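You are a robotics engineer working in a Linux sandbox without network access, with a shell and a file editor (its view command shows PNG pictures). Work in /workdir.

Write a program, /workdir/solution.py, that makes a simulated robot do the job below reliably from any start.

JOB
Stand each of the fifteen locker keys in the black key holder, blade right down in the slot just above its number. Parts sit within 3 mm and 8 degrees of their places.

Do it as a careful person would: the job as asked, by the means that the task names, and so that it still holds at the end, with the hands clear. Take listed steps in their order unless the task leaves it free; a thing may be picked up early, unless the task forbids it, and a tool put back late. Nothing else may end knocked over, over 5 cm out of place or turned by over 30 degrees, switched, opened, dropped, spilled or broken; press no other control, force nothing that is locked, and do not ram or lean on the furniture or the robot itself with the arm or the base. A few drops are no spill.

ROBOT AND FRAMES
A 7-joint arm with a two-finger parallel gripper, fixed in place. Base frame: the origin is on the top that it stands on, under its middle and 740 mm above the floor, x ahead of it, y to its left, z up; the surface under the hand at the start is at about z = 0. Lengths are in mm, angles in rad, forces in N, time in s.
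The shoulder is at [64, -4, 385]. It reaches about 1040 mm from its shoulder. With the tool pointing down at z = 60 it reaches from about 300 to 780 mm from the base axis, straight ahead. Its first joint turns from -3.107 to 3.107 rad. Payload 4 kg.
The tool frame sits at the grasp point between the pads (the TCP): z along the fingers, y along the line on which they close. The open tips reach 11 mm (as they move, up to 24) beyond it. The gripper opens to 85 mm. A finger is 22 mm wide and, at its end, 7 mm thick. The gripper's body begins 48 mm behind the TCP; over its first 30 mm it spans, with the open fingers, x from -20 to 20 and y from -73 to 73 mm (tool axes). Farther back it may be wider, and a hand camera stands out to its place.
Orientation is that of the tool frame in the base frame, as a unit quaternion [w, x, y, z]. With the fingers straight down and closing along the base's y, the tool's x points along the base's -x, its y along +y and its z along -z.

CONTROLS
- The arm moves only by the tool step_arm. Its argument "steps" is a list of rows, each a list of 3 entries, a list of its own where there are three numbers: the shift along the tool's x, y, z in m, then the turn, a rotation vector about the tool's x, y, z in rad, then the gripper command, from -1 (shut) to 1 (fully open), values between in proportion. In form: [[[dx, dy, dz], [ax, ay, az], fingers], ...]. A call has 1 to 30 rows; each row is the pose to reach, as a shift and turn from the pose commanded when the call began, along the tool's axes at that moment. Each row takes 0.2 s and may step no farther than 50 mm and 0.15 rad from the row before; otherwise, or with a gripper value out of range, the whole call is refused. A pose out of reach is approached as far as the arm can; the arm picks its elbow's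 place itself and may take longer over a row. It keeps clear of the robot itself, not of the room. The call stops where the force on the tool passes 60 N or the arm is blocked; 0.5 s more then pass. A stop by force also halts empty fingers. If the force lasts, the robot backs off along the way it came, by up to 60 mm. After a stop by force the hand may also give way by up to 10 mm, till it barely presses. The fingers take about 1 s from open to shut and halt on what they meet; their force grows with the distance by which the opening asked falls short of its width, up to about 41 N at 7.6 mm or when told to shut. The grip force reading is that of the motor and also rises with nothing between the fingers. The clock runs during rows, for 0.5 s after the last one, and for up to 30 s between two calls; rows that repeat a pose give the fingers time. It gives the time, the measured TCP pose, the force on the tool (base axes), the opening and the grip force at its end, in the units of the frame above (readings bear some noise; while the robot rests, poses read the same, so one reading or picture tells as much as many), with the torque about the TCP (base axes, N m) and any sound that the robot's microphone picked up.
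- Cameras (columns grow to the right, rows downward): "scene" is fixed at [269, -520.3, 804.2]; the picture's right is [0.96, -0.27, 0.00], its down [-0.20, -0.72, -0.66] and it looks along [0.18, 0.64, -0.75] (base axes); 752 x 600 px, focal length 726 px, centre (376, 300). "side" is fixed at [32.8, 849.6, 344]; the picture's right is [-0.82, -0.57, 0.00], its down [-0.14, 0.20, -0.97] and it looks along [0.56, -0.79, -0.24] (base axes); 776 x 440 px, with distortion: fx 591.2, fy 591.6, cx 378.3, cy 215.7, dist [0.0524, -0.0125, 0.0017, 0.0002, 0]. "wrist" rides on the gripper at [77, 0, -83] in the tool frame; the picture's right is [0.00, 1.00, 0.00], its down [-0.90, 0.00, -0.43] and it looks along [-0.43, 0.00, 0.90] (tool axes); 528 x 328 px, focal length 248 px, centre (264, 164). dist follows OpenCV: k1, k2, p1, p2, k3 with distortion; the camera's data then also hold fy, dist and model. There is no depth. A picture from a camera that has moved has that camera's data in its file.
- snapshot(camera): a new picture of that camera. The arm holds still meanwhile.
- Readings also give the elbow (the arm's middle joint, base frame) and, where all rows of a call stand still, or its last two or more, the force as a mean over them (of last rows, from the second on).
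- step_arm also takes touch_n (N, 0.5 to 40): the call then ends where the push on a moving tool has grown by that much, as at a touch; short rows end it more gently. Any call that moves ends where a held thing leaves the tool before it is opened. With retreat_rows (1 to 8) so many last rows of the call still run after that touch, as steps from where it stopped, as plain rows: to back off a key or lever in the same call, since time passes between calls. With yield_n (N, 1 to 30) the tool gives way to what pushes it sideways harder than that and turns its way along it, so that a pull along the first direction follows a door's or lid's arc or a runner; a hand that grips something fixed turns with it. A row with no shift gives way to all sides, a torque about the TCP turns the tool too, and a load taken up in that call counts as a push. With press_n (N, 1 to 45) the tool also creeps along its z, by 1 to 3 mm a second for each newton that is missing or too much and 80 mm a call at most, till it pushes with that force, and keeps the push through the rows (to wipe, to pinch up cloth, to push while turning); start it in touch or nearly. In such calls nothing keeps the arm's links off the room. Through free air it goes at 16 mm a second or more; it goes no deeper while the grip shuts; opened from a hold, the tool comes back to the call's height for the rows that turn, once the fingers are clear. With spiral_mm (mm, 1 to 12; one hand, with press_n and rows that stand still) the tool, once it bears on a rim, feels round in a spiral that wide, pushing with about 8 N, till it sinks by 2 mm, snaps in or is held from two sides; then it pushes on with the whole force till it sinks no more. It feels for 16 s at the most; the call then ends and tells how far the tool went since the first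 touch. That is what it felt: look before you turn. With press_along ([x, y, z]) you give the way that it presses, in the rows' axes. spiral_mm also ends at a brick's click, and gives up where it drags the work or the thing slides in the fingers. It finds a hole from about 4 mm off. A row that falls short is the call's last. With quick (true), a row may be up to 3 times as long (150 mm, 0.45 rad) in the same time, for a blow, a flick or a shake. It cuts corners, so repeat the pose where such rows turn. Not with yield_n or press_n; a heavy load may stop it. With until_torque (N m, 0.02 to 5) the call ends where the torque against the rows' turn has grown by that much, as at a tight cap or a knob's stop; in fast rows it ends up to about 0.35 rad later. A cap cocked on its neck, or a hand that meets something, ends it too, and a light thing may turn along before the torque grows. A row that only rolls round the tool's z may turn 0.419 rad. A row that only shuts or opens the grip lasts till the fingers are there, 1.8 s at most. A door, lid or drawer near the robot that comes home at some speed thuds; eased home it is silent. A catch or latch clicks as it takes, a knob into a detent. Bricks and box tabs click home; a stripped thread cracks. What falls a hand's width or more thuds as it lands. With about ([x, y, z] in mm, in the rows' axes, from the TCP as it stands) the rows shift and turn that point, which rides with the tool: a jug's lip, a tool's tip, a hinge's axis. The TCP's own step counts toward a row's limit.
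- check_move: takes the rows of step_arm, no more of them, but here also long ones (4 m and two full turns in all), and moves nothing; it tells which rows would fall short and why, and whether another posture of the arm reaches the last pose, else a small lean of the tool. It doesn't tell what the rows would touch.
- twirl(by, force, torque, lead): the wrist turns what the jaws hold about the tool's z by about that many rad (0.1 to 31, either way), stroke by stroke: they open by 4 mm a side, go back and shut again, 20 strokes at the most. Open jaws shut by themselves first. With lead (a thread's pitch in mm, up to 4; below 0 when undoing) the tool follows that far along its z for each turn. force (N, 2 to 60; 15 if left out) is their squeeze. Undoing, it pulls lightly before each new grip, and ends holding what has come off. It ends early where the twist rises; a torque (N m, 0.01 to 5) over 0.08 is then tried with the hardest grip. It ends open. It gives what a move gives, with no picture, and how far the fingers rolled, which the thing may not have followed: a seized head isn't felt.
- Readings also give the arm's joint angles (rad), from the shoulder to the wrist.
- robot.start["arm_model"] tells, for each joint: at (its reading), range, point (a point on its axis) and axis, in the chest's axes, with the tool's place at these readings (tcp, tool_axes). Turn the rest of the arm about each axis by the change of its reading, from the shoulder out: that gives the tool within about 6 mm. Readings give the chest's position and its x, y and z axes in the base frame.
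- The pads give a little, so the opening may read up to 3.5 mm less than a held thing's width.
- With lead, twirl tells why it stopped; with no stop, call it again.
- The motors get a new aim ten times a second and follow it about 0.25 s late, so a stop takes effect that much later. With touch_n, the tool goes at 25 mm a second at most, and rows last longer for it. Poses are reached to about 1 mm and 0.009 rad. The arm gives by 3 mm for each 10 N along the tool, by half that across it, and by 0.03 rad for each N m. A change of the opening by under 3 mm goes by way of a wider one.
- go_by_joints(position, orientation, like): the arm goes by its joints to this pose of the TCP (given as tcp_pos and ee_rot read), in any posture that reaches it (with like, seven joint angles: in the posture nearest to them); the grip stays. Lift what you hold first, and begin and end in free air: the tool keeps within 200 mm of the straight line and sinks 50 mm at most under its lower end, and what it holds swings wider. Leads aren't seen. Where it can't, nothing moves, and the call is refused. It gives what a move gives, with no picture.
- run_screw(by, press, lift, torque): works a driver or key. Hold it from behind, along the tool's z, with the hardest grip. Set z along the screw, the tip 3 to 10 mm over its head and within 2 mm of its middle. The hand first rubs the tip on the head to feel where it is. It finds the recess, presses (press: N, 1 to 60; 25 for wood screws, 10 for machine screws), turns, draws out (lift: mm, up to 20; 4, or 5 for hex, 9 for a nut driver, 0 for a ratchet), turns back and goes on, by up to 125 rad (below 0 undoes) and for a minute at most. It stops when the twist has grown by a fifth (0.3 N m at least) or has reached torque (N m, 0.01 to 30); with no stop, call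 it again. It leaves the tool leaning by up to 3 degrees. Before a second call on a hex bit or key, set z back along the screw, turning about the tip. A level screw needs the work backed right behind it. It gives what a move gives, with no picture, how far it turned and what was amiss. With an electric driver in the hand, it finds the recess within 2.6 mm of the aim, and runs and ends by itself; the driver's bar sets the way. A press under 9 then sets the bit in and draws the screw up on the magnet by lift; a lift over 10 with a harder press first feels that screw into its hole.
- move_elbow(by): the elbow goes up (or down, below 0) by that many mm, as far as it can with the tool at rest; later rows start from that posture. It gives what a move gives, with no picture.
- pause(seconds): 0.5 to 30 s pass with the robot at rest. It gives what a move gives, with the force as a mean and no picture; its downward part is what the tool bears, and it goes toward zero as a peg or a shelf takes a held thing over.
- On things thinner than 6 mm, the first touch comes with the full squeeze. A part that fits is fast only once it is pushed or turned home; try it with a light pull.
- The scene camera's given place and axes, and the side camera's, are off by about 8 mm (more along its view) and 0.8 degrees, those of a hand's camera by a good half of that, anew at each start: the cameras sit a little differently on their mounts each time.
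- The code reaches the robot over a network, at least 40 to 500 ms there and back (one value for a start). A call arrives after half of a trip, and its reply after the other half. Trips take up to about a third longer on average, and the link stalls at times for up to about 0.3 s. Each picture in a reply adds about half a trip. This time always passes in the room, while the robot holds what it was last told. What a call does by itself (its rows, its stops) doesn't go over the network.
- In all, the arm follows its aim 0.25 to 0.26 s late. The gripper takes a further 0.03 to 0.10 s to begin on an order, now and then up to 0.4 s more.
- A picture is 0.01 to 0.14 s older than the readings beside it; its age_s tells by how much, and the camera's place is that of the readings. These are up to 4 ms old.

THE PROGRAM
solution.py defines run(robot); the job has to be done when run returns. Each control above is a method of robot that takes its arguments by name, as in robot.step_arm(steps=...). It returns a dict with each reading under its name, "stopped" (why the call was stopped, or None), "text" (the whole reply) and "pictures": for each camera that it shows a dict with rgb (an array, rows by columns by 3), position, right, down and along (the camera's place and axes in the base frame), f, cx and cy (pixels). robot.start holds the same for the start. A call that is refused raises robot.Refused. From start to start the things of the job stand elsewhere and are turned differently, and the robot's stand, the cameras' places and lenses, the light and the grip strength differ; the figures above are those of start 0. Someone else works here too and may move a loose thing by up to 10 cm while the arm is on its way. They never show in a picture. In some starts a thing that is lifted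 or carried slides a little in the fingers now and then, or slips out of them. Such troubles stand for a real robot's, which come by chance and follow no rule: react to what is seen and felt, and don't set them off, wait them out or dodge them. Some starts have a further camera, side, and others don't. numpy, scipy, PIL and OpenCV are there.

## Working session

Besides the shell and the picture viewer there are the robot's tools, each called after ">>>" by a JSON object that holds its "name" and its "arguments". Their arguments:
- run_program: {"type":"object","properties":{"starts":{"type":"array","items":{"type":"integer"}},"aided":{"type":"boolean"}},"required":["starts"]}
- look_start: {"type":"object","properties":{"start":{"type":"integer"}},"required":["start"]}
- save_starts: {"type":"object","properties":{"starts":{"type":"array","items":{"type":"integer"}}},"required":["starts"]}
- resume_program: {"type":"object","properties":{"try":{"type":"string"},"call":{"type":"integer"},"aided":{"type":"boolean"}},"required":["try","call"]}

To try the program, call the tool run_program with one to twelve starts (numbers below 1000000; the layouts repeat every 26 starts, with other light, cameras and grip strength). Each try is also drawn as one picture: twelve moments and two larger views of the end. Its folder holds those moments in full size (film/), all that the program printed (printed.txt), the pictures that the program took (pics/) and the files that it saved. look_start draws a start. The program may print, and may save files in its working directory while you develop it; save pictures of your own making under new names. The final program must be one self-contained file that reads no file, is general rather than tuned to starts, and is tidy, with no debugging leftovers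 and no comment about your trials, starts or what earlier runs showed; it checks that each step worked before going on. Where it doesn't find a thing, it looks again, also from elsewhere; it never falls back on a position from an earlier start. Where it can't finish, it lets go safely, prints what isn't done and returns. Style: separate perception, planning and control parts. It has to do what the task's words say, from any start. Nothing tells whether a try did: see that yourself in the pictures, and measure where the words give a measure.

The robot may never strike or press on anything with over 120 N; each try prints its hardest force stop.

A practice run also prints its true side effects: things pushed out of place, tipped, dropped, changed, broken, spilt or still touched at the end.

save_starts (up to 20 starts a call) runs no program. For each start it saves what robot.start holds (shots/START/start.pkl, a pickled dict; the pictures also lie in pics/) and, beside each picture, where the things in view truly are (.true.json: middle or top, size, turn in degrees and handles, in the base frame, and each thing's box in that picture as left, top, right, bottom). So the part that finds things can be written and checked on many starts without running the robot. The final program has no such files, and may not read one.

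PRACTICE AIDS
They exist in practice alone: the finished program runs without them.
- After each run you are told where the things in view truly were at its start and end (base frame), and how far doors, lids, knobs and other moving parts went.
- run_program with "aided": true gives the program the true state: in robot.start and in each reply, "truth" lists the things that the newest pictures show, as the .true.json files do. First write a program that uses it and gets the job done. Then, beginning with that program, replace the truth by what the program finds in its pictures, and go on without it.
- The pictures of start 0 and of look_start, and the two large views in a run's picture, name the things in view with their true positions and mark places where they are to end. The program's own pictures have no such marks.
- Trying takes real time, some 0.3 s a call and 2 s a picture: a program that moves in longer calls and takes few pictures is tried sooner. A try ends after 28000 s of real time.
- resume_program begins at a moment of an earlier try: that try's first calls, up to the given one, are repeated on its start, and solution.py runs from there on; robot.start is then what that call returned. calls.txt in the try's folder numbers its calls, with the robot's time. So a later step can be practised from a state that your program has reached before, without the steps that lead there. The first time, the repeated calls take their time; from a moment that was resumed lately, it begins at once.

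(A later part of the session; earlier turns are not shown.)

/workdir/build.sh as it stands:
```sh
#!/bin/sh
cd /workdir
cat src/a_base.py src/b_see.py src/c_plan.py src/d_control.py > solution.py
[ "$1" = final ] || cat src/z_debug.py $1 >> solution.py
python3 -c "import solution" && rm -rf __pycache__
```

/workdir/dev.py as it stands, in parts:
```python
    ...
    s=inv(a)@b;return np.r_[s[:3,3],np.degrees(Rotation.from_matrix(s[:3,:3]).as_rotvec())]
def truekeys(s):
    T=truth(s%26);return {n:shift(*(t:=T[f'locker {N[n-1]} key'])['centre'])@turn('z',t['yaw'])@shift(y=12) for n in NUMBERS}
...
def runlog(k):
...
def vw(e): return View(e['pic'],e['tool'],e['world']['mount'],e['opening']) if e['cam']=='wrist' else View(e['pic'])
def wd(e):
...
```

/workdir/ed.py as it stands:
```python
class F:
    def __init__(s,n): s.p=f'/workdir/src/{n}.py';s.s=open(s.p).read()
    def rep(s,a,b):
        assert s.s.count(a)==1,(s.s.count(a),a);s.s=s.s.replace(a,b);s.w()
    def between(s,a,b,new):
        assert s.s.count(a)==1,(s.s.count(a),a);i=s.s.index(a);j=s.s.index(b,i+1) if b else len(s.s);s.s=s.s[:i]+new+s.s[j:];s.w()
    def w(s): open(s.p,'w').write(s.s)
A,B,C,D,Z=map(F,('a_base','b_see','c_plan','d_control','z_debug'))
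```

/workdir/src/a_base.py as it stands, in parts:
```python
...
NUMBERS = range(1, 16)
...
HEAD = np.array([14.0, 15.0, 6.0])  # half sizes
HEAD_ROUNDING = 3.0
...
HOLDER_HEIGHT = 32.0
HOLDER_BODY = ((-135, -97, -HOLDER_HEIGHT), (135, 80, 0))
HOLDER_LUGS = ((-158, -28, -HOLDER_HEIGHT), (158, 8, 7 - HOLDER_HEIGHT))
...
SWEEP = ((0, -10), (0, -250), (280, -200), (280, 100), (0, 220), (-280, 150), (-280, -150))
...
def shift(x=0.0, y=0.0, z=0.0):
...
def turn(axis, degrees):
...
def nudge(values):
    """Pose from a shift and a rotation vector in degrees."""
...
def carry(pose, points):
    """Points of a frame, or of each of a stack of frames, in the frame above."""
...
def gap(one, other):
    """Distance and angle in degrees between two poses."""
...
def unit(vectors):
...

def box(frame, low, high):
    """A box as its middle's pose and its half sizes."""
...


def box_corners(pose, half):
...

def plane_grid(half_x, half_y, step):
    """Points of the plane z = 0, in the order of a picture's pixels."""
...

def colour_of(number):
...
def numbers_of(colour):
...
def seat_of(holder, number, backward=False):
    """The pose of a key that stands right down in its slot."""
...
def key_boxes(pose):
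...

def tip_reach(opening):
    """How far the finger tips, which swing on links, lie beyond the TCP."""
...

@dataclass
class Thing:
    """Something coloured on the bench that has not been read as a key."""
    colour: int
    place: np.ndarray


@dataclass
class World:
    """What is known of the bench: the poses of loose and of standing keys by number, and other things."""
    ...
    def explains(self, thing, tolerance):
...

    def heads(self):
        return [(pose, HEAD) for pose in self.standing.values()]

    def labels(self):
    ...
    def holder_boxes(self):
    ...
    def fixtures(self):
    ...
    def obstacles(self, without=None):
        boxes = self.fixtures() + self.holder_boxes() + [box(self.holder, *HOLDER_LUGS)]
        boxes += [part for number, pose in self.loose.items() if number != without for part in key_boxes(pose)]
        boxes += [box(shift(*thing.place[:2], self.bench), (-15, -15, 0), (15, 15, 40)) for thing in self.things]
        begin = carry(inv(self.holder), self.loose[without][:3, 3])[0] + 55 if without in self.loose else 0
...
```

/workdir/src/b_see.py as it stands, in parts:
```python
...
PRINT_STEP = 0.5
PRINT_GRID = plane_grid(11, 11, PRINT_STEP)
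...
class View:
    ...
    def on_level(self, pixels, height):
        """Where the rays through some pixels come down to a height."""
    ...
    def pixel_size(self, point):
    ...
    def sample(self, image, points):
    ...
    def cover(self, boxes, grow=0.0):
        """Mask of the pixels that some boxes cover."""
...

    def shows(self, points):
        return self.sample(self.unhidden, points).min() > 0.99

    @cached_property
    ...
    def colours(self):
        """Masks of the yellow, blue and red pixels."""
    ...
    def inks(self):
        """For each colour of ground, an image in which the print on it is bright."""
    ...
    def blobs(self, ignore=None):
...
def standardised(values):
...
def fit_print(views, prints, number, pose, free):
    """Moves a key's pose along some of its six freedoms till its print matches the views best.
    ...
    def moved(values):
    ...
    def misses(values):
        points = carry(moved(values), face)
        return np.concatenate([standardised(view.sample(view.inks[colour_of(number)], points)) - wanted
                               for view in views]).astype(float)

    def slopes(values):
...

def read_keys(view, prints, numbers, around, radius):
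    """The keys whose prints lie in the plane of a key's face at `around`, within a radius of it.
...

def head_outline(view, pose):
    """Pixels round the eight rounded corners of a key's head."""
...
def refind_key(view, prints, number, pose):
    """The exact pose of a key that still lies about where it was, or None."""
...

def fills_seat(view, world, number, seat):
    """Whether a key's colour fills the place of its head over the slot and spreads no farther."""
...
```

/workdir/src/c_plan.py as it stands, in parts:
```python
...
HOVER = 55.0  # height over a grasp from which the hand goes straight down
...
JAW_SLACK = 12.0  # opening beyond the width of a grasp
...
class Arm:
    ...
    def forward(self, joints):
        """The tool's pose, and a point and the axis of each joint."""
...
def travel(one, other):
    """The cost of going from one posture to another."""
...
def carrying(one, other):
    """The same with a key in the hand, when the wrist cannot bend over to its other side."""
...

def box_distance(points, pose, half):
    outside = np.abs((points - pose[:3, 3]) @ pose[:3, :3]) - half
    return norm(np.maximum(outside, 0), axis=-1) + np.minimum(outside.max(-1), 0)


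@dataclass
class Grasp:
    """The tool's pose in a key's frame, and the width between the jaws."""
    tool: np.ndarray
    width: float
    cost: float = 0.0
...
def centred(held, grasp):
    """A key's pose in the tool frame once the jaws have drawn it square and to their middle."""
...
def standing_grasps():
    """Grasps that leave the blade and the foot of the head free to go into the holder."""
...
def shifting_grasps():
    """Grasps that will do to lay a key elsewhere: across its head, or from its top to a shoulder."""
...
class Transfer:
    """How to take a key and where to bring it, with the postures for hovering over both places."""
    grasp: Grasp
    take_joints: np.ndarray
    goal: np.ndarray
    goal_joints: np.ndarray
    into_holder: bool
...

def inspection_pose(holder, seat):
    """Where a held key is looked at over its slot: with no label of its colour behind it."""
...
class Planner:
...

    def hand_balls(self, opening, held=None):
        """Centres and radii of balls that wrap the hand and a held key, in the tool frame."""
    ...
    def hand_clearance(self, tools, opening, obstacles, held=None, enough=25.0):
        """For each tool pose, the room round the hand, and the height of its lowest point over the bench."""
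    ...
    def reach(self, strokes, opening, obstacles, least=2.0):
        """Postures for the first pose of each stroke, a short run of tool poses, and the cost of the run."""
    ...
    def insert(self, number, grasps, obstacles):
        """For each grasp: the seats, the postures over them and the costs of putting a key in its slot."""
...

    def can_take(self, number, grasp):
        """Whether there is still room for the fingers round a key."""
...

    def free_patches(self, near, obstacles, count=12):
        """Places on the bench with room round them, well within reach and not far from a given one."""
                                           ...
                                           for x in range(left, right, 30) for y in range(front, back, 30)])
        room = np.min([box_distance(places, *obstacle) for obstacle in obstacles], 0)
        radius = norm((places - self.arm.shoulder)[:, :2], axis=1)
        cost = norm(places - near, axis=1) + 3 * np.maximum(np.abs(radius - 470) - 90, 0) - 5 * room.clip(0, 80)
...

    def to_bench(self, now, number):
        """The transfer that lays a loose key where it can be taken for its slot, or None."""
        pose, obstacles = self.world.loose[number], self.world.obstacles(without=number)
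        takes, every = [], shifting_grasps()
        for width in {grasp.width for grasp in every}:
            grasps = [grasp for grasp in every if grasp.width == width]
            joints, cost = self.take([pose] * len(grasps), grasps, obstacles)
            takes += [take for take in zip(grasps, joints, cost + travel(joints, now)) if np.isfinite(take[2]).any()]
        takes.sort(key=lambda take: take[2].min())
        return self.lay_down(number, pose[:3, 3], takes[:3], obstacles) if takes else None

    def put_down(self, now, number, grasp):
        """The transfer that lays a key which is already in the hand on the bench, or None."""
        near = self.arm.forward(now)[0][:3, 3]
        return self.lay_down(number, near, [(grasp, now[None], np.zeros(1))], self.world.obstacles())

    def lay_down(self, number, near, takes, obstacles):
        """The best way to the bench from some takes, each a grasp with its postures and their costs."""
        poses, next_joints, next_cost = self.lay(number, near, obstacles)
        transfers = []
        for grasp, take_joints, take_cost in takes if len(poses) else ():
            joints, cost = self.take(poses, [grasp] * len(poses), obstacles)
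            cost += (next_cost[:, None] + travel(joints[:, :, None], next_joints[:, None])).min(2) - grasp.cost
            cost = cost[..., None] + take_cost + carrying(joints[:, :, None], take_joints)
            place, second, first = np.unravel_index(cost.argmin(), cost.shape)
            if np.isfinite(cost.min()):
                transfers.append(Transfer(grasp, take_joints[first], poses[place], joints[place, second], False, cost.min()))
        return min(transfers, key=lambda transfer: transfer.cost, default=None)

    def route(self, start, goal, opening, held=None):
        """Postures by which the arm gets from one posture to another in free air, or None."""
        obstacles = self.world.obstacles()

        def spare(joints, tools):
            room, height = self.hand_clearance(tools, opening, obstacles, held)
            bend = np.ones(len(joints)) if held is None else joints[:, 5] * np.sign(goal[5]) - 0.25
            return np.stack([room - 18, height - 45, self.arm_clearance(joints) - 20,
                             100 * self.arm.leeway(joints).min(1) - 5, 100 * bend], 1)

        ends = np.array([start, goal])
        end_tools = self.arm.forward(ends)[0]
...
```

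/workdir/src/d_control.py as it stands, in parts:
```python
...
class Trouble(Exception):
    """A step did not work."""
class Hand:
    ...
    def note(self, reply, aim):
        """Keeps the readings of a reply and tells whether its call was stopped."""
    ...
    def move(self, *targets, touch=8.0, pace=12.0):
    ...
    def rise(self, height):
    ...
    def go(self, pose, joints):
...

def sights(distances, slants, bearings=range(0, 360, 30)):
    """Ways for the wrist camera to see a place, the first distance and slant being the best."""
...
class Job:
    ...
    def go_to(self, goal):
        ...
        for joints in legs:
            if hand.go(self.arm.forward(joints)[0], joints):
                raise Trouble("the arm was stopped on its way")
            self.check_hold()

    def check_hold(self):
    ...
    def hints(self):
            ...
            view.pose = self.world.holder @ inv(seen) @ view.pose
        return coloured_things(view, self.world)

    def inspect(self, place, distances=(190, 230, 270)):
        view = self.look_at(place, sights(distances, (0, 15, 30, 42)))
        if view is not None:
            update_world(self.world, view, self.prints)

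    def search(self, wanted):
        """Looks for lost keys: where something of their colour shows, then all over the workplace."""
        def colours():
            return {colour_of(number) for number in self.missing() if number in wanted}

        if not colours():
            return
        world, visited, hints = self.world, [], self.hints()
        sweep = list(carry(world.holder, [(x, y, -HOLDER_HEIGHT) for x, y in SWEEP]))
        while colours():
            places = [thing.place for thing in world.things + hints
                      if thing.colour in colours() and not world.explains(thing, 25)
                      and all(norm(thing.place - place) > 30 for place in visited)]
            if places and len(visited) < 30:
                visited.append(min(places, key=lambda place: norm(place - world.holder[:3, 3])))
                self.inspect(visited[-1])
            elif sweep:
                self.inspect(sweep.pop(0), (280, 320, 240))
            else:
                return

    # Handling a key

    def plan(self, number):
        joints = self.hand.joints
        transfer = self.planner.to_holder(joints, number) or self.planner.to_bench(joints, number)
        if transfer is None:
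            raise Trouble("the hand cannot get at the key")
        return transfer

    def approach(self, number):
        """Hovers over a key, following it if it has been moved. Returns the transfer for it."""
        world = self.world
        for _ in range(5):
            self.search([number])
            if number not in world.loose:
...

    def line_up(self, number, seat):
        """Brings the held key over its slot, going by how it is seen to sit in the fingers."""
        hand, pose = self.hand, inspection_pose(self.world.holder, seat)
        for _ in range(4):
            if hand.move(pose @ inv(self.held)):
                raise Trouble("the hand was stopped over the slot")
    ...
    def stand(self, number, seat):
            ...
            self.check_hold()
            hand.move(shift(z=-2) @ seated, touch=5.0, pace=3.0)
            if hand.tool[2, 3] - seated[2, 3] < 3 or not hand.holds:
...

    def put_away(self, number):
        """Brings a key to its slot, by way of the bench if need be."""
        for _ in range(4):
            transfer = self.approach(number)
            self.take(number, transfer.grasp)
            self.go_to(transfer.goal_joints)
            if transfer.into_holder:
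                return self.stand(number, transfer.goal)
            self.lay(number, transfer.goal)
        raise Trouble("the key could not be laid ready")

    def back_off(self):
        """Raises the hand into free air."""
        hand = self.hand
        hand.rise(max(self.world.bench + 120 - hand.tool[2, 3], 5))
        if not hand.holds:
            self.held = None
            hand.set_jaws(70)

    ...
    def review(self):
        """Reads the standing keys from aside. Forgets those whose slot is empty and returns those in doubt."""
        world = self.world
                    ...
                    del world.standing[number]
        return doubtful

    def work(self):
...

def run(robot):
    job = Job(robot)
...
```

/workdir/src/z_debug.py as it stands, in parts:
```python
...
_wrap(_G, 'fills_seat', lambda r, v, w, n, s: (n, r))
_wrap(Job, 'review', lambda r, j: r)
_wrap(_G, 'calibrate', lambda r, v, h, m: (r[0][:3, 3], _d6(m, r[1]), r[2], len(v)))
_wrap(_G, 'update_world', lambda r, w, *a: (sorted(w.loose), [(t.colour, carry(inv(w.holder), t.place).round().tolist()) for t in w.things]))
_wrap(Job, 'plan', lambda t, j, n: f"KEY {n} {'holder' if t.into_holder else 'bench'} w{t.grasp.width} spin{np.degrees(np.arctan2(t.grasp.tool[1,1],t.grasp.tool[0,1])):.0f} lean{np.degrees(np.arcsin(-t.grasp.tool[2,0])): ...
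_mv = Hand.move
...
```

View /workdir/pics/a.png

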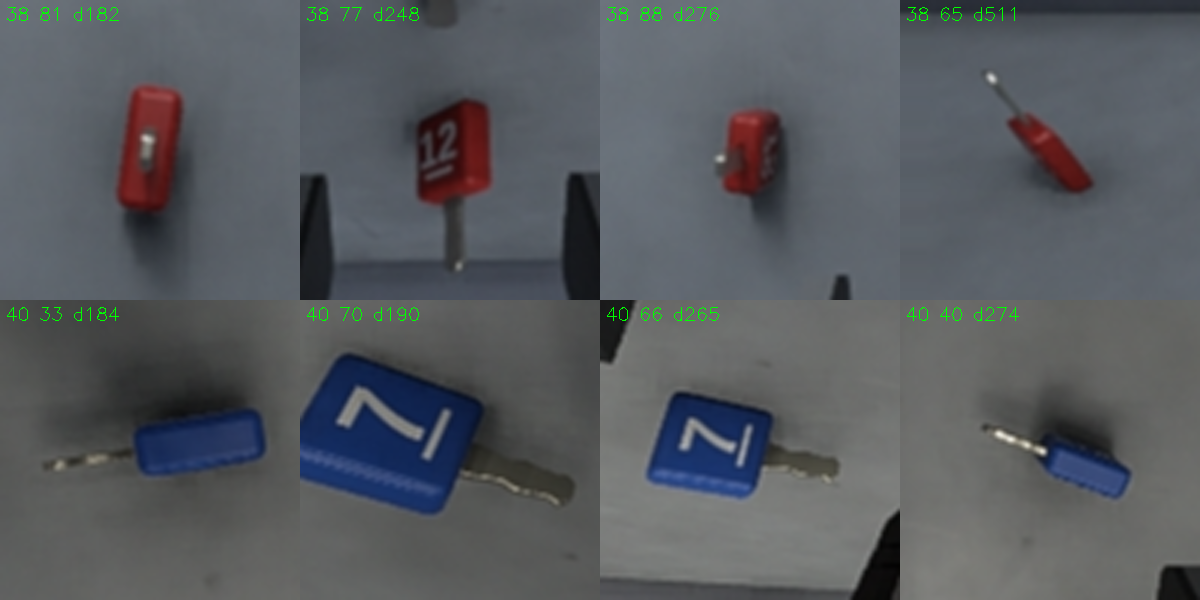

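```bash
cd /workdir && for s in 32 37 38 39; do grep -B14 -A22 -E '^Key.*(not close)' runs/010_start$s/dbg.txt | grep -E 'plan|^Key|refind|w0\.|w[0-9]\.|w1' | cut -c1-130; echo; done; grep -B4 -E 'seat err.* (1[0-9]|2[0-9])\.' runs/010_*/dbg.txt | grep -E 'fit_head|seat err' | cut -c10-130; cat runs/010_*/dbg.txt | grep 'seat err' | tr -d '[]' | python3 -c "
import sys,numpy as np
a=np.array([l.split()[2:] for l in sys.stdin],float);b=a[a[:,2]<10];print(len(a),len(b),b.mean(0),b.std(0),b.max(0),b.min(0))"
```

```text
plan KEY 12 bench w30.0 spin-90 lean40 cost9.3 at[-322.65   68.63  -26.  ]
refind_key (12, array([ 0.  ,  0.45,  0.  ,  0.  ,  0.  , -0.02]), np.float64(0.95))
  [356] step t628.3 p[413.1 796.9  26.7] f[0.  0.2 0.4] w0.0  
Key 12: the fingers did not close on the key
plan KEY 12 bench w30.0 spin90 lean-24 cost8.2 at[-283.33    3.45  -26.  ]
refind_key (12, array([-0.42,  0.25,  0.  ,  0.  ,  0.  , -0.09]), np.float64(0.97))
plan KEY 12 holder w28.0 spin-0 lean36 cost3.4 at[-160. -280.  -26.]

plan KEY 3 bench w28.0 spin-0 lean-16 cost5.9 at[-220.78 -122.72  -26.  ]
refind_key (3, array([-0.31, -0.46,  0.  ,  0.  ,  0.  , -0.02]), np.float64(0.95))
  [99] step t213.4 p[218.6 689.6  27.7] f[-0.7  0.4 -0.3] w0.0  
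Key 3: the fingers did not close on the key
plan KEY 3 bench w28.0 spin-0 lean-24 cost5.9 at[-299.89  -75.01  -26.  ]
refind_key (3, array([-0.06, -0.18,  0.  ,  0.  ,  0.  , -0.07]), np.float64(0.95))
  [115] go_b t241.2 p[120.4 659.5  83. ] f[-0.4 -0.7  0.3] w0.0 dq 0.05 
Key 3: the key slipped out of the fingers
  [116] step t242.2 p[120.9 659.   82.5] f[0.2 0.6 0.1] w0.0  STOP stopped in row 1: the held thing left the tool; the commanded p
  [117] step t244.7 p[119.9 659.5 120.6] f[-0.2  0.   0.1] w0.0  
plan KEY 4 bench w30.0 spin90 lean8 cost6.8 at[-115.92 -131.76  -26.  ]

plan KEY 3 holder w28.0 spin-0 lean44 cost10.4 at[-219.11 -180.79  -26.  ]
refind_key (3, array([ 0.02, -0.03,  0.  ,  0.  ,  0.  , -0.08]), np.float64(0.95))
  [93] step t185.7 p[176.2  -6.9  26.3] f[ 0.2  0.  -0.5] w0.0  
Key 3: the fingers did not close on the key
plan KEY 3 holder w28.0 spin-0 lean44 cost9.3 at[-210.38  -87.21  -26.  ]
refind_key (3, array([ 0.31,  0.16,  0.  ,  0.  ,  0.  , -0.52]), np.float64(0.96))

plan KEY 2 holder w28.0 spin-0 lean28 cost6.4 at[-181.6  -197.92  -26.  ]
refind_key (2, array([-0.34, -0.37,  0.  ,  0.  ,  0.  , -0.21]), np.float64(0.97))
  [65] step t104.7 p[575.3 353.5  27.6] f[ 0.3  0.1 -0.6] w0.0  
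Key 2: the fingers did not close on the key
plan KEY 2 holder w28.0 spin-0 lean32 cost5.0 at[-107.94 -146.13  -26.  ]
refind_key (2, array([-0.22, -0.25,  0.  ,  0.  ,  0.  ,  0.17]), np.float64(0.95))

start31/dbg.txt-fit_head (1, array([ 0.26, -0.55, -0.42, -0.28,  0.  , -0.  ]))
start31/dbg.txt:   seat err [ 0.5   0.17 18.79]
start32/dbg.txt-fit_head (7, array([ 0.47,  0.9 , -0.15,  0.19, -0.  ,  0.  ]))
start32/dbg.txt:   seat err [ 0.38  0.14 20.68]
start32/dbg.txt-fit_head (9, array([ 0.51,  0.8 , -0.22,  0.17, -0.  ,  0.  ]))
start32/dbg.txt:   seat err [-0.04 -0.5  20.18]
start35/dbg.txt-fit_head (11, array([ 0.37, -0.47,  0.03, -0.82, -0.  , -0.  ]))
start35/dbg.txt:   seat err [ 0.68 -0.05 19.53]
start37/dbg.txt-fit_head (11, array([ 0.65,  0.61,  0.01, -0.66, -0.  , -0.  ]))
start37/dbg.txt:   seat err [ 0.13  0.1  20.01]
start37/dbg.txt-fit_head (15, array([ 0.6 ,  0.67,  0.39, -0.08, -0.  , -0.  ]))
start37/dbg.txt:   seat err [ 0.18  0.35 20.36]
start39/dbg.txt-fit_head (4, array([-0.14, -0.26, -0.42, -1.24,  0.  ,  0.  ]))
start39/dbg.txt:   seat err [ 0.2  -0.94 21.69]
start39/dbg.txt-fit_head (7, array([-0.02,  0.74,  0.12,  0.34, -0.  ,  0.  ]))
start39/dbg.txt:   seat err [ 0.7   0.24 22.66]
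start40/dbg.txt-fit_head (15, array([ 0.29, -0.14, -0.2 , -1.45, -0.  , -0.  ]))
start40/dbg.txt:   seat err [ 0.6   0.23 21.91]
start41/dbg.txt-fit_head (2, array([ 0.52, -1.15,  0.83, -1.41,  0.  , -0.  ]))
start41/dbg.txt:   seat err [ 0.09  0.28 20.71]
start41/dbg.txt-fit_head (10, array([ 0.31,  0.55,  0.36, -0.57,  0.  ,  0.  ]))
start41/dbg.txt:   seat err [ 0.04 -0.31 22.12]
start41/dbg.txt-fit_head (10, array([ 0.  ,  0.24, -0.01,  0.4 ,  0.  , -0.  ]))
start41/dbg.txt:   seat err [ 0.08  0.14 19.61]
start41/dbg.txt-fit_head (11, array([ 0.38, -0.26, -0.27, -0.69,  0.  ,  0.  ]))
start41/dbg.txt:   seat err [ 0.03  0.09 19.25]
start41/dbg.txt-fit_head (11, array([ 0.02, -0.16, -0.07, -0.07, -0.  ,  0.  ]))
start41/dbg.txt:   seat err [ 0.68  0.52 20.32]
192 178 [-0.01174157 -0.02359551 -0.48067416] [0.31798134 0.31218421 0.50257717] [0.63 0.79 1.78] [-1.07 -0.85 -1.46]
```

```bash
cd /workdir && cp -r src src_v2 && python3 - <<'E'
from dev import *
# leakage of colour outside the known labels / heads on the holder
out=[];fills=[]
for k in range(30,42):
    L=runlog(k)['log']
    for i,e in enumerate(L):
        if i<7 or e['cam']!='wrist' or e['held'] is not None: continue
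        v=vw(e);w=wd(e)
        if i+1<len(L): w.standing=L[i+1]['world']['standing']
        for g in (2.0,):
          for b in v.blobs(ignore=v.cover(w.heads()+w.labels(),g)):
            p=v.on_level(b.middle,w.holder[2,3]);x,y,_=carry(inv(w.holder),p)
            if abs(x)<135 and -97<y<80 and v.pixel_size(p)<1.7:
                out.append((round(b.area*v.pixel_size(p)**2),k,i,b.colour,round(x),round(y)))
print(len(out),sorted(out)[::-1][:30])
E
```

```text
1 [(25, 36, 23, 2, 121, -97)]
```

```bash
cd /workdir && diff -rq src src_v2; python3 - <<'E'
from ed import *
C.rep('''def box_distance(points, pose, half):
    outside = np.abs((points - pose[:3, 3]) @ pose[:3, :3]) - half
    return norm(np.maximum(outside, 0), axis=-1) + np.minimum(outside.max(-1), 0)


''','')
A.rep('''def plane_grid(''','''def box_distance(points, pose, half):
    outside = np.abs((points - pose[:3, 3]) @ pose[:3, :3]) - half
    return norm(np.maximum(outside, 0), axis=-1) + np.minimum(outside.max(-1), 0)


def room_at(points, boxes):
    return np.min([box_distance(points, *part) for part in boxes], 0)


def plane_grid(''')
A.rep('''def tip_reach(''','''def turned_towards(pose, eye):
    """A key's pose with its z on the side of an eye; both faces bear the number."""
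    return pose if (eye - pose[:3, 3]) @ pose[:3, 2] > 0 else pose @ turn("y", 180)


def tip_reach(''')
A.rep('''    """Something coloured on the bench that has not been read as a key."""''','''    """Something coloured on the bench or the holder that has not been read as a key."""''')
A.rep('''    def heads(self):
        return [(pose, HEAD) for pose in self.standing.values()]
''','''    def lies_flat(self, pose):
        return pose[2, 2] > 0.99 and abs(pose[2, 3] - self.bench - HEAD[2]) < 2

    def heads(self):
        return [(pose, HEAD) for pose in self.standing.values()]
''')
B.rep('''    def shows(self, points):
        return self.sample(self.unhidden, points).min() > 0.99
''','''    def shows(self, points, boxes=()):
        """Whether some points are in the picture and hidden neither by the fingers nor by nearby boxes."""
        rays = points + unit(self.eye - points) * np.arange(4, 90, 4)[:, None, None, None]
        return self.sample(self.unhidden, points).min() > 0.99 and (not boxes or room_at(rays, boxes).min() > 0)

    def facing(self, pose):
        """The cosine of the angle at which a key's face is seen."""
        return abs(unit(self.eye - pose[:3, 3]) @ pose[:3, 2])

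    def shows_print(self, pose, boxes=()):
        face = turned_towards(pose, self.eye) @ shift(z=HEAD[2])
        return self.facing(pose) > 0.35 and self.shows(carry(face, plane_grid(9, 9, 9)), boxes)
''')
B.rep('''        points = carry(moved(values), face)
        return np.concatenate([standardised(view.sample(view.inks[colour_of(number)], points)) - wanted
                               for view in views]).astype(float)
''','''        inks = [view.sample(view.inks[colour_of(number)], carry(turned_towards(moved(values), view.eye), face))
                for view in views]
        return np.concatenate([standardised(ink) - wanted for ink in inks]).astype(float)
''')
B.between('def read_keys(','def head_outline(','''def match_prints(view, prints, numbers, around, radius):
    """Tries prints, at every turn, in the plane of a key's face at `around` and within a radius of it.

    Returns the correlation and the rough pose of each likely one, by number.
    """
    window = plane_grid(11 + radius, 11 + radius, PRINT_STEP) + (0, 0, HEAD[2])
    ink, best = view.inks[colour_of(numbers[0])], {}
    for angle in range(0, 360, 10):
        frame = turned_towards(around, view.eye) @ turn("z", angle)
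        patch = view.sample(ink, carry(frame, window))
        for number in numbers:
            scores = cv2.matchTemplate(patch, prints[number], cv2.TM_CCOEFF_NORMED)
            _, score, _, at = cv2.minMaxLoc(np.where(scores < 0.999, scores, 0))
            if score > best.get(number, (0.55,))[0]:
                right, down = (np.array(at) - len(scores) // 2) * PRINT_STEP
                best[number] = score, frame @ shift(right, -down)
    return best


def read_flat_keys(view, prints, colour, around):
    """The poses, by number, of the keys that lie flat close to a given pose."""
    matches = match_prints(view, prints, numbers_of(colour), around, 9)
    fits = {number: fit_print([view], prints, number, pose, (0, 1, 5)) for number, (_, pose) in matches.items()}
    keys = {}
    for number, (score, pose) in fits.items():
        rivals = [rival for other, (rival, place) in fits.items() if other != number and gap(pose, place)[0] < 15]
        if score > max(0.8, max(rivals, default=0) + 0.03) and view.shows(carry(pose, PRINT_GRID + (0, 0, HEAD[2]))):
            keys[number] = pose
    return keys


def stray_middle(views, world, thing):
    """The point near a thing at which most views show its colour where nothing known accounts for it."""
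    known = world.heads() + world.labels() + [(pose, HEAD) for pose in world.loose.values()]
    heights = np.arange(4, 75, 2.5)[:, None, None, None] * (0, 0, 1)
    points = (plane_grid(35, 35, 2.5) + heights + (*thing.place[:2], world.bench)).reshape(-1, 3)
    points = points[room_at(points, world.holder_boxes()) > 3]
    votes = np.zeros(len(points))
    for view in views:
        strays = view.colours[thing.colour] * np.where(view.cover(known, 1), 0.4, 1.0)
        votes += view.sample(cv2.GaussianBlur(strays, (0, 0), 8 / view.pixel_size(thing.place)), points)
    return points[votes.argmax()]


def read_stray(views, world, prints, thing, numbers):
    """Reads a key that may lean, stand on an edge or lie on something, from views round it.

    Returns its number and pose, or None.
    """
    middle, solids = stray_middle(views, world, thing), world.holder_boxes()
    guesses = []
    for tilt, count in ((0, 1), (25, 6), (48, 12), (70, 15), (90, 16)):
        for heading in np.linspace(0, 360, count, endpoint=False):
            around = shift(*middle) @ turn("z", heading) @ turn("x", tilt)
            view = max(views, key=lambda view: unit(view.eye - middle) @ around[:3, 2] + view.shows_print(around, solids))
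            guesses += [(score, number, pose) for number, (score, pose) in match_prints(view, prints, numbers, around, 8).items()]
    best, found = 0.75, None
    for _, number, pose in sorted(guesses, key=lambda guess: -guess[0])[:10]:
        for limit in (1, 2, len(views)):
            clear = sorted((view for view in views if view.shows_print(pose, solids)), key=lambda view: -view.facing(pose))
            if len(clear) < 2:
                break
            score, pose = fit_print(clear[:limit], prints, number, pose, range(6) if limit > 1 else (0, 1, 5))
        else:
            taken = solids + [(other, HEAD) for other in world.loose.values()]
            if score > best and room_at(pose[:3, 3], taken) > 3 and pose[2, 3] > world.bench + 3:
                best, found = score, (number, turned_towards(pose, middle + (0, 0, 1000)))
    return found


''')
B.between('def fills_seat(',None,'''def filling(view, number, pose):
    """The share of a head's place in the picture that has the key's colour."""
    inside = view.cover([(pose, HEAD)], -2)
    return view.colours[colour_of(number)][inside].sum() / max(inside.sum(), 1)


def fills_seat(view, world, number, seat):
    """Whether a key's colour fills the place of its head over the slot and spreads no farther."""
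    around = view.cover([(seat, HEAD)], 11) & ~view.cover([(seat, HEAD)] + world.heads() + world.labels(), 3)
    return filling(view, number, seat) > 0.6 and view.colours[colour_of(number)][around].sum() < 0.1 * around.sum()


def reads_seated(view, prints, number, seat):
    """Whether the print of this number, and of no other, shows where that of a key right down would."""
    if not view.shows_print(seat):
        return False
    fits = {other: fit_print([view], prints, other, seat, (0, 1)) for other in numbers_of(colour_of(number))}
    score, pose = fits.pop(number)
    return score > max(0.7, *(rival for rival, _ in fits.values())) and gap(seat, pose)[0] < 3


def coloured_things(view, world, ignored):
    """All that shows in the colour and about the size of a key, apart from some boxes."""
    things = []
    for blob in view.blobs(ignore=view.cover(ignored, 2)):
        on_holder = room_at(view.on_level(blob.middle, world.holder[2, 3]), world.holder_boxes()) < 1
        place = view.on_level(blob.middle, world.bench + on_holder * HOLDER_HEIGHT + HEAD[2] + 1)
        x, y, _ = carry(inv(world.holder), place)
        if 100 < blob.area * view.pixel_size(place) ** 2 < 4000 and abs(x) < 520 and -450 < y < 390:
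            things.append(Thing(blob.colour, place))
    return things


def update_world(world, view, prints):
    """Brings the loose keys and other things up to date with a wrist view."""
    def legible(place):
        return place[2] < world.holder[2, 3] and 0 < view.pixel_size(place) / unit(view.eye - place)[2] < 1.9

    def in_sight(place):
        return (view.pixel_size(place) < 1.5 and unit(view.eye - place)[2] > 0.35
                and view.shows(place + plane_grid(16, 16, 8)))

    def in_clear_sight(place):
        return in_sight(place) and view.shows(place + plane_grid(8, 8, 8), world.holder_boxes())

    for number, pose in list(world.loose.items()):
        if in_clear_sight(pose[:3, 3]) and filling(view, number, pose) < 0.3:
            del world.loose[number]
    askew = {number: (pose, HEAD) for number, pose in world.loose.items() if not world.lies_flat(pose)}
    things = coloured_things(view, world, world.heads() + world.labels() + list(askew.values()))
    for thing in things:
        if legible(thing.place):
            keys = read_flat_keys(view, prints, thing.colour, shift(*thing.place[:2], world.bench + HEAD[2]))
            world.loose.update({number: keys[number] for number in set(keys) - set(world.standing) - set(askew)})
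    things = [thing for thing in things if in_sight(thing.place)]
    things += [thing for thing in world.things if not in_clear_sight(thing.place)
               and all(norm(thing.place - other.place) > 25 for other in things)]
    world.things = [thing for thing in things if not world.explains(thing, 20)]
''')
D.rep('coloured_things(view, self.world)','coloured_things(view, self.world, self.world.holder_boxes())')
C.rep('''        room = np.min([box_distance(places, *obstacle) for obstacle in obstacles], 0)
''','''        room = room_at(places, obstacles)
''')
E
python3 - <<'E'
from dev import *
for k,idx,n,p in ((38,(81,77,88),12,(571,42,7)),(40,(33,70,66,40),7,(667,325,7))):
    R=runlog(k);L=R['log'];w=wd(L[max(idx)]);t=time.time()
    vs=[vw(L[i]) for i in idx];th=Thing(colour_of(n),np.array(p,float))
    print(stray_middle(vs,w,th),w.bench,read_stray(vs,w,R['prints'],th,[n]),time.time()-t)
E
```

```text
[568.5   39.5   19.25] 0.2480309239169145 None 2.1868369579315186
[672.   312.5   18.95] -0.04859786937134558 (7, array([[ -0.01,   0.39,   0.92, 671.74],
       [ -0.  ,  -0.92,   0.39, 314.75],
       [  1.  ,   0.  ,   0.01,  14.09],
       [  0.  ,   0.  ,   0.  ,   1.  ]])) 4.0584869384765625
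```

```bash
cd /workdir && python3 - <<'E'
from ed import *
A.rep('''        boxes = self.fixtures() + self.holder_boxes() + [box(self.holder, *HOLDER_LUGS)]
''','''        boxes = self.fixtures() + self.heads()
        boxes += [box(self.holder @ shift(z=-1.5), *part) for part in (HOLDER_BODY, HOLDER_LUGS)]
''')
A.rep('''box(shift(*thing.place[:2], self.bench), (-15, -15, 0), (15, 15, 40))''','''box(shift(*thing.place), (-15, -15, -7), (15, 15, 33))''')
A.rep('''    def heads(self):''','''    def laid_flat(self, pose):
        return shift(*pose[:2, 3], self.bench + HEAD[2]) @ turn("z", np.degrees(np.arctan2(pose[1, 0], pose[0, 0])))

    def heads(self):''')
C.rep('''    """How to take a key and where to bring it, with the postures for hovering over both places."""
    grasp: Grasp
    take_joints: np.ndarray
''','''    """How to take a key and where to bring it, with the postures for hovering over both places."""
    grasp: Grasp
    source: np.ndarray
    take_joints: np.ndarray
''')
C.rep('''def inspection_pose(''','''@dataclass
class Drag:
    """A stroke of the shut finger tips on top of a key: the hovering posture, the first touch and the way."""
    joints: np.ndarray
    touch: np.ndarray
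    way: np.ndarray


def inspection_pose(''')
C.between('    def can_take(','    def free_patches(','''    def can_take(self, number, pose, grasp):
        """Whether there is still room for the fingers round a key."""
        obstacles = self.world.obstacles(without=number)
        return self.hand_clearance((pose @ grasp.tool)[None], grasp.width + JAW_SLACK, obstacles)[0][0] > 0.5

    def takes(self, now, number, grasps):
        """The feasible ways to take a loose key, best first: each a grasp, the key's pose, postures and costs."""
        def comes_down_freely(face, grasp):
            tools = np.array([shift(z=height) @ face @ grasp.tool for height in range(0, 50, 5)])
            return self.hand_clearance(tools, grasp.width + JAW_SLACK, key_boxes(face))[0].min() > 1

        pose, obstacles, takes = self.world.loose[number], self.world.obstacles(without=number), []
        faces = [face for face in (pose, pose @ turn("y", 180)) if face[2, 2] > -0.5]
        for face, width in product(faces, {grasp.width for grasp in grasps}):
            alike = [grasp for grasp in grasps if grasp.width == width]
            joints, costs = self.take([face] * len(alike), alike, obstacles)
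            takes += [(grasp, face, postures, cost) for grasp, postures, cost in zip(alike, joints, costs + travel(joints, now))
                      if np.isfinite(cost).any() and (face[2, 2] > 0.99 or comes_down_freely(face, grasp))]
        return sorted(takes, key=lambda take: take[-1].min())

    def to_holder(self, now, number):
        """The transfer that stands a loose key in its slot in one grasp, or None."""
        transfers = []
        for grasp, source, take_joints, take_cost in self.takes(now, number, standing_grasps()):
            seats, (seat_joints,), (seat_cost,) = self.insert(number, [grasp], self.world.obstacles(without=number))
            cost = take_cost[:, None] + seat_cost + carrying(take_joints[:, None], seat_joints)
            first, second = np.unravel_index(cost.argmin(), cost.shape)
            transfers.append(Transfer(grasp, source, take_joints[first], seats[second], seat_joints[second], True, cost.min()))
        return cheapest(transfers)

''')
C.rep('''@dataclass
class Drag:''','''def cheapest(transfers):
    feasible = [transfer for transfer in transfers if np.isfinite(transfer.cost)]
    return min(feasible, key=lambda transfer: transfer.cost, default=None)


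@dataclass
class Drag:''')
C.between('    def to_bench(','    def route(','''    def to_bench(self, now, number):
        """The transfer that lays a loose key where it can be taken for its slot, or None."""
        takes = self.takes(now, number, shifting_grasps())
        return self.lay_down(number, takes[:3]) or self.lay_down(number, takes[3:12])

    def put_down(self, now, number, grasp):
        """The transfer that lays a key which is already in the hand on the bench, or None."""
        return self.lay_down(number, [(grasp, self.arm.forward(now)[0] @ inv(grasp.tool), now[None], np.zeros(1))])

    def lay_down(self, number, takes):
        """The best way to the bench from some ways of taking a key, or None."""
        if not takes:
            return None
        obstacles, transfers = self.world.obstacles(without=number), []
        poses, next_joints, next_cost = self.lay(number, takes[0][1][:3, 3], obstacles)
        for grasp, source, take_joints, take_cost in takes if len(poses) else ():
            joints, cost = self.take(poses, [grasp] * len(poses), obstacles)
            cost += (next_cost[:, None] + travel(joints[:, :, None], next_joints[:, None])).min(2) - grasp.cost
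            cost = cost[..., None] + take_cost + carrying(joints[:, :, None], take_joints)
            place, second, first = np.unravel_index(cost.argmin(), cost.shape)
            transfers.append(Transfer(grasp, source, take_joints[first], poses[place], joints[place, second], False, cost.min()))
        return cheapest(transfers)

    def ways_out(self, pose, obstacles):
        """Level shifts that lead a key to more room or better reach without running into anything, best first."""
        middle, underside = pose[:3, 3], box_corners(pose, HEAD)[:, 2].min()
        walls = [part for part in obstacles if box_corners(*part)[:, 2].max() > underside + 2]
        ways = np.array([length * (self.world.holder @ turn("z", heading))[:3, 0]
                         for heading in range(0, 360, 15) for length in (30, 55, 85, 120, 170)])
        room = room_at(np.linspace(middle, middle + ways, 25), walls)
        radius = norm((middle + ways - self.arm.shoulder)[:, :2], axis=1)
        falls = (middle[2] > self.world.holder[2, 3]) & (room_at(middle + ways, self.world.holder_boxes()[:1]) > 9)
        cost = 0.12 * norm(ways, axis=1) - room[-1].clip(0, 60) + 0.3 * np.maximum(np.abs(radius - 490) - 200, 0) + 15 * falls
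        return [ways[index] for index in np.argsort(cost) if room[:, index].min() > min(room[0, index] - 1, 16)]

    def drag(self, now, number):
        """The stroke that draws out or tips over a key which the fingers cannot get round, or None."""
        pose, obstacles = self.world.loose[number], self.world.obstacles(without=number)
        top = shift(*pose[:2, 3], box_corners(pose, HEAD - HEAD_ROUNDING)[:, 2].max() + HEAD_ROUNDING)
        slants = [(0, 0)] + list(product((14, 28, 42), range(0, 360, 45)))
        options = [(lean, turn("z", bearing) @ turn("y", lean) @ turn("z", spin) @ turn("x", 180))
                   for (lean, bearing), spin in product(slants, range(0, 360, 30))]
        touches = [top @ shift(z=np.abs(tilt[2, :2]) @ (11, 7.5)) @ tilt @ shift(z=-tip_reach(0)) for _, tilt in options]
        for way in self.ways_out(pose, obstacles)[:12]:
            strokes = [[shift(z=HOVER) @ touch] + [shift(*share * way) @ touch for share in (1, 0.65, 0.3, 0)] for touch in touches]
            joints, cost = self.reach(strokes, 0, obstacles, least=0.5)
            cost += travel(joints, now) + np.array([[lean / 7] for lean, _ in options])
            best = np.unravel_index(cost.argmin(), cost.shape)
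            if np.isfinite(cost[best]):
                return Drag(joints[best], touches[best[0]], way)
        return None

''')
D.rep('''            if hand.go(self.arm.forward(joints)[0], joints):
                raise Trouble("the arm was stopped on its way")
            self.check_hold()
''','''            stopped = hand.go(self.arm.forward(joints)[0], joints)
            self.check_hold()
            if stopped:
                raise Trouble("the arm was stopped on its way")
''')
D.between('    def inspect(self','    def line_up(','''    def inspect(self, place, distances=(190, 230, 270)):
        view = self.look_at(place, sights(distances, (0, 15, 30, 42)))
        if view is not None:
            update_world(self.world, view, self.prints)
        return view

    def examine(self, thing, first_view=None):
        """Looks at a thing from all round to tell whether it is a missing key, and how that lies."""
        world, views = self.world, [first_view] if first_view else []
        numbers = [number for number in self.missing() if colour_of(number) == thing.colour]
        for bearings in (range(0, 360, 90), range(45, 360, 90)):
            for bearing in bearings:
                view = self.look_at(thing.place, sights((180, 220, 260), (40, 28, 52), (bearing - 15, bearing + 15)))
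                views += [view] if view else []
            if len(views) > 1 and (found := read_stray(views, world, self.prints, thing, numbers)):
                world.enter(*found)
                return

    def search(self, wanted):
        """Looks for keys: under the hand, where something of their colour shows, then all over the workplace."""
        def colours():
            return {colour_of(number) for number in self.missing() if number in wanted}

        def suspects(things):
            return [thing for thing in things if thing.colour in colours() and not world.explains(thing, 22)]

        if not colours():
            return
        world, visited, examined = self.world, [], []
        origin = np.array([*self.hand.tool[:2, 3], world.bench])
        self.inspect(origin, (260, 300, 220))
        hints = self.hints() if colours() else []
        sweep = list(carry(world.holder, [(x, y, -HOLDER_HEIGHT) for x, y in SWEEP]))
        while colours():
            places = [thing.place for thing in suspects(world.things + hints) if apart(thing.place, visited)]
            if places and len(visited) < 30:
                visited.append(min(places, key=lambda place: norm(place - origin)))
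                view = self.inspect(visited[-1])
                for thing in suspects(world.things):
                    if thing.colour in colours() and not apart(thing.place, visited[-1:]) and apart(thing.place, examined):
                        examined.append(thing.place)
                        self.examine(thing, view)
            elif sweep:
                self.inspect(sweep.pop(0), (280, 320, 240))
            else:
                return

    def relocate(self, number):
        """Finds a key that has been moved or dropped, and makes sure from all round how it lies."""
        world = self.world
        world.loose.pop(number, None)
        self.search([number])
        if number in world.loose and world.lies_flat(pose := world.loose[number]):
            del world.loose[number]
            self.examine(Thing(colour_of(number), pose[:3, 3]))
            world.loose.setdefault(number, pose)

    # Handling a key

    def plan(self, number):
        return self.planner.to_holder(self.hand.joints, number) or self.planner.to_bench(self.hand.joints, number)

    def approach(self, number, transfer):
        """Hovers over a key and tells whether it still lies there, with room for the fingers."""
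        world = self.world
        self.hand.set_jaws(transfer.grasp.width + JAW_SLACK)
        self.go_to(transfer.take_joints)
        view, pose = self.look(), transfer.source
        update_world(world, view, self.prints)
        if world.lies_flat(pose):
            pose = refind_key(view, self.prints, number, pose)
        if pose is None or number not in world.loose:
            self.relocate(number)
            return False
        world.loose[number] = pose
        return self.planner.can_take(number, pose, transfer.grasp)

    def drag(self, number):
        """Draws a key out of a tight place with the finger tips."""
        hand, drag = self.hand, self.planner.drag(self.hand.joints, number)
        if drag is None:
            raise Trouble("the hand cannot get at the key")
        hand.set_jaws(0)
        self.go_to(drag.joints)
        if not (hand.move(shift(z=8) @ drag.touch, touch=4.0) or hand.move(shift(z=-7) @ drag.touch, touch=3.0, pace=2.0)):
            raise Trouble("the finger tips did not meet the key")
        pressed = shift(z=-1.8) @ hand.tool
        hand.move(pressed, touch=None)
        hand.move(shift(*drag.way) @ pressed, touch=12.0)
        self.back_off()
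        self.relocate(number)

    def take(self, number, grasp):
        hand, pose = self.hand, self.world.loose[number]
        target = pose @ grasp.tool
        hand.move(shift(z=25) @ target, shift(z=0.3) @ target)
        if 0.9 < gap(hand.tool, target)[0] < 3:
            hand.move(hand.aim @ inv(hand.tool) @ target)
        tool = hand.tool
        if gap(tool, target)[0] > 2.5:
            raise Trouble("the hand met something beside the key")
        del self.world.loose[number]
        if not hand.close_on(grasp.width):
            self.let_go(grasp.width + JAW_SLACK, HOVER)
            raise Trouble("the fingers did not close on the key")
        self.grasp, self.held = grasp, centred(inv(tool) @ pose, grasp)
        hand.rise(HOVER)
        self.check_hold()

''')
D.between('    def put_away(','    def back_off(','''    def put_away(self, number):
        """Brings a key to its slot, by way of the bench if need be."""
        world = self.world
        for _ in range(8):
            self.search([number])
            if number in world.standing:
                return
            if number not in world.loose:
                raise Trouble("the key was not found")
            transfer = self.plan(number)
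            if transfer is None:
                self.drag(number)
            elif self.approach(number, transfer):
                self.take(number, transfer.grasp)
                self.go_to(transfer.goal_joints)
                (self.stand if transfer.into_holder else self.lay)(number, transfer.goal)

''')
E
grep -n "def recover" -A22 src/d_control.py | head -5
```

```text
355:    def recover(self, number):
356-        """Gets the hand back into free air, and a key that it still holds onto the bench."""
357-        for _ in range(3):
358-            try:
359-                self.back_off()
```

```bash
cd /workdir && python3 - <<'E'
from ed import *
A.between('    def laid_flat(','    def heads(','''    def enter(self, number, pose):
        """Notes where a key has turned up, which may be in its own slot."""
        self.things = [thing for thing in self.things if thing.colour != colour_of(number) or apart(thing.place, [pose[:3, 3]])]
        seat = seat_of(self.holder, number)
        if norm(pose[:3, 3] - seat[:3, 3]) < 3 and pose[2, 1] > 0.99:
            self.standing[number] = seat
        elif self.lies_flat(pose):
            heading = np.degrees(np.arctan2(pose[1, 0], pose[0, 0]))
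            self.loose[number] = shift(*pose[:2, 3], self.bench + HEAD[2]) @ turn("z", heading)
        else:
            self.loose[number] = pose

''')
A.rep('''def box(frame''','''def apart(place, others):
    """Whether a place is more than a key's head away from some others, seen from above."""
    return all(norm(place[:2] - other[:2]) > 32 for other in others)


def box(frame''')
C.rep('''    def hand_balls(self''','''    def rank(self, number):
        """Keys that lie askew go first, then row by row, beginning with those that crowd the holder."""
        pose = self.world.loose.get(number)
        if pose is None or not self.world.lies_flat(pose):
            return -1, 0
        return colour_of(number), room_at(pose[:3, 3], self.world.holder_boxes())

    def hand_balls(self''')
D.rep('''            world.loose.setdefault(number, pose)
''','''            world.loose.setdefault(number, pose)
        if number in self.missing():
            raise Trouble("the key was not found")
''')
D.between('''        world = self.world
        for _ in range(8):
            self.search([number])''','''            transfer = self.plan(number)''','''        if troubled or number not in self.world.loose:
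            self.relocate(number)
        for _ in range(8):
            if number in self.world.standing:
                return
''')
D.rep('def put_away(self, number):','def put_away(self, number, troubled):')
D.between('''        for _ in range(4):
            for number in NUMBERS:''','def run(','''        tries = dict.fromkeys(NUMBERS, 0)

        def waiting():
            return [number for number in NUMBERS if number not in self.world.standing and tries[number] < TRIES]

        while waiting():
            number = min(waiting(), key=lambda number: (tries[number] // 3, self.planner.rank(number)))
            try:
                self.put_away(number, troubled=tries[number] > 0)
            except self.failures as failure:
                print(f"Key {number}: {failure}")
                self.recover(number)
            tries[number] += 1
            self.done = set(self.world.standing)
            if not waiting():
                self.done = self.review()
        self.back_off()


''')
D.rep('''Forgets those whose slot is empty and returns those in doubt."""''','''Forgets those whose slot is empty and returns those seen right down."""''')
D.rep('''        return doubtful
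''','''        return set(world.standing) - doubtful
''')
D.rep('''def sights(''','''TRIES = 8


def sights(''')
D.rep('touch=5.0, pace=3.0','touch=7.0, pace=3.0')
Z.rep("== 5.0","== 7.0")
Z.rep("lambda r, j: r)","lambda r, j: set(NUMBERS) - r)")
Z.rep('''lambda t, j, n: f"KEY''','''lambda t, j, n: (n, 'NOPLAN') if t is None else f"KEY''')
Z.rep('''_wrap(_G, 'calibrate',''','''_wrap(_G, 'read_stray', lambda r, v, w, p, t, n: (len(v), t.place, n, None if r is None else (r[0], 'mid', carry(r[1], np.array([0, -12., 0])), 'inholder', carry(inv(w.holder), r[1][:3, 3]), 'up', r[1][2, :3])))
_wrap(Planner, 'drag', lambda r, *a: r and (r.touch[:3, 2], r.way))
_wrap(_G, 'calibrate',''')
E
cat > src/chaos.py <<'E'

_rng = np.random.default_rng(1)
_dropped = set()
def _drop(j, n):
    h = j.hand
    d = h.aim[:3, :3].T @ np.r_[_rng.normal(0, 8, 2), 2] / 1000
    r = _rng.normal(0, 0.02, 3)
    rows = [[(d * i).tolist(), (r * i).tolist(), 0.2 if i < 4 else -1] for i in (1, 2, 3, 4)]
    h.note(h.robot.step_arm(steps=rows + rows[-1:] * 4), None)
    print('Chaos drop', n, carry(inv(j.world.holder), h.tool[:3, 3]))
    _dropped.add(n)
    raise Trouble('dropped on purpose')
_stand = Job.stand
def _s(j, n, seat):
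    global _rng
    if not _dropped: _rng = np.random.default_rng(int(abs(j.world.holder[0, 3]) * 1000))
    if n not in _dropped:
        j.hand.move(shift(*_rng.normal(0, 25, 2), 5) @ j.hand.aim @ nudge([0, 0, 0, *_rng.normal(0, 12, 3)]))
        _drop(j, n)
    return _stand(j, n, seat)
Job.stand = _s
E
sed -i 's/def truekeys/def truekeys/' dev.py; ./build.sh src/chaos.py && cat simplan.py | head -40
```

```text
exec(''.join(open(f'src/{n}.py').read() for n in ('a_base','b_see','c_plan')))
from util import load
from lay import truth,N
import pickle,time,sys
np.set_printoptions(precision=2,suppress=True,linewidth=170)
H=pickle.load(open('holders.pkl','rb'))
def desc(g):
    z=g.tool[:3,2];y=g.tool[:3,1];return f"s{np.degrees(np.arctan2(y[1],y[0])):.0f}l{np.degrees(np.arcsin(-g.tool[2,0])):.0f}"
def sim(s,rng=None):
    d=load(s);arm=Arm(d);q=np.array(d['joint angles']);T=truth(s)
    w=World(H[s],inv(arm.forward(q)[0])@View.given_pose(d['pictures']['wrist']));P=Planner(arm,w)
    for n in NUMBERS:
        t=T[f'locker {N[n-1]} key'];w.loose[n]=shift(*t['centre'])@turn('z',t['yaw'])@shift(y=12)
    if rng:
        for n in NUMBERS:
            for _ in range(50):
                a=rng.uniform(0,6.3);r=rng.uniform(30,100);K=shift(r*np.cos(a),r*np.sin(a))@w.loose[n]@turn('z',rng.uniform(-40,40))
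                pts=np.concatenate([surface_points(*b,5) for b in key_boxes(K)])
                if min(box_distance(pts,*o).min() for o in w.obstacles(n))>12: w.loose[n]=K;break
    out=[];t0=time.time();tot=0;legs=0
    def go(g,op,held=None):
        nonlocal q,tot,legs
        r=P.route(q,g,op,held)
        if r is None: out.append('NOROUTE');r=[g];print('NR',q,g,[carry(inv(w.holder),arm.forward(x)[0][:3,3]) for x in (q,g)],held is not None)
        top=max(arm.forward(x)[0][2,3] for x in r)
        if len(r)>5 or (held is not None and top>165): out.append(f'r{len(r)}h{top:.0f}')
        for x in r: tot+=np.abs(x-q).max();q=x;legs+=1
    for rnd in range(3):
      for n in sorted(w.loose):
        for k in range(3):
            t=P.to_holder(q,n) or P.to_bench(q,n)
            if t is None: out.append(f'{n}:FAIL({norm(w.loose[n][:2,3]-(60,0)):.0f})');break
            out.append(f"{n}{'' if t.into_holder else '*'}:{desc(t.grasp)}{'B' if t.into_holder and t.goal[:3,2]@w.holder[:3,1]>0 else ''}/{t.cost:.0f}")
            go(t.take_joints,t.grasp.width+12);del w.loose[n]
            go(t.goal_joints,t.grasp.width,inv(t.grasp.tool))
            if t.into_holder: w.standing[n]=t.goal;break
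            w.loose[n]=t.goal
    print(s,'LEFT' if w.loose else 'ok',list(w.loose),f'{time.time()-t0:.0f}s travel {tot:.0f} legs {legs}',' '.join(out),flush=True)
if __name__=='__main__':
  for s in eval(sys.argv[1]): sim(s,np.random.default_rng(s+int(sys.argv[2])) if len(sys.argv)>2 else None)
```

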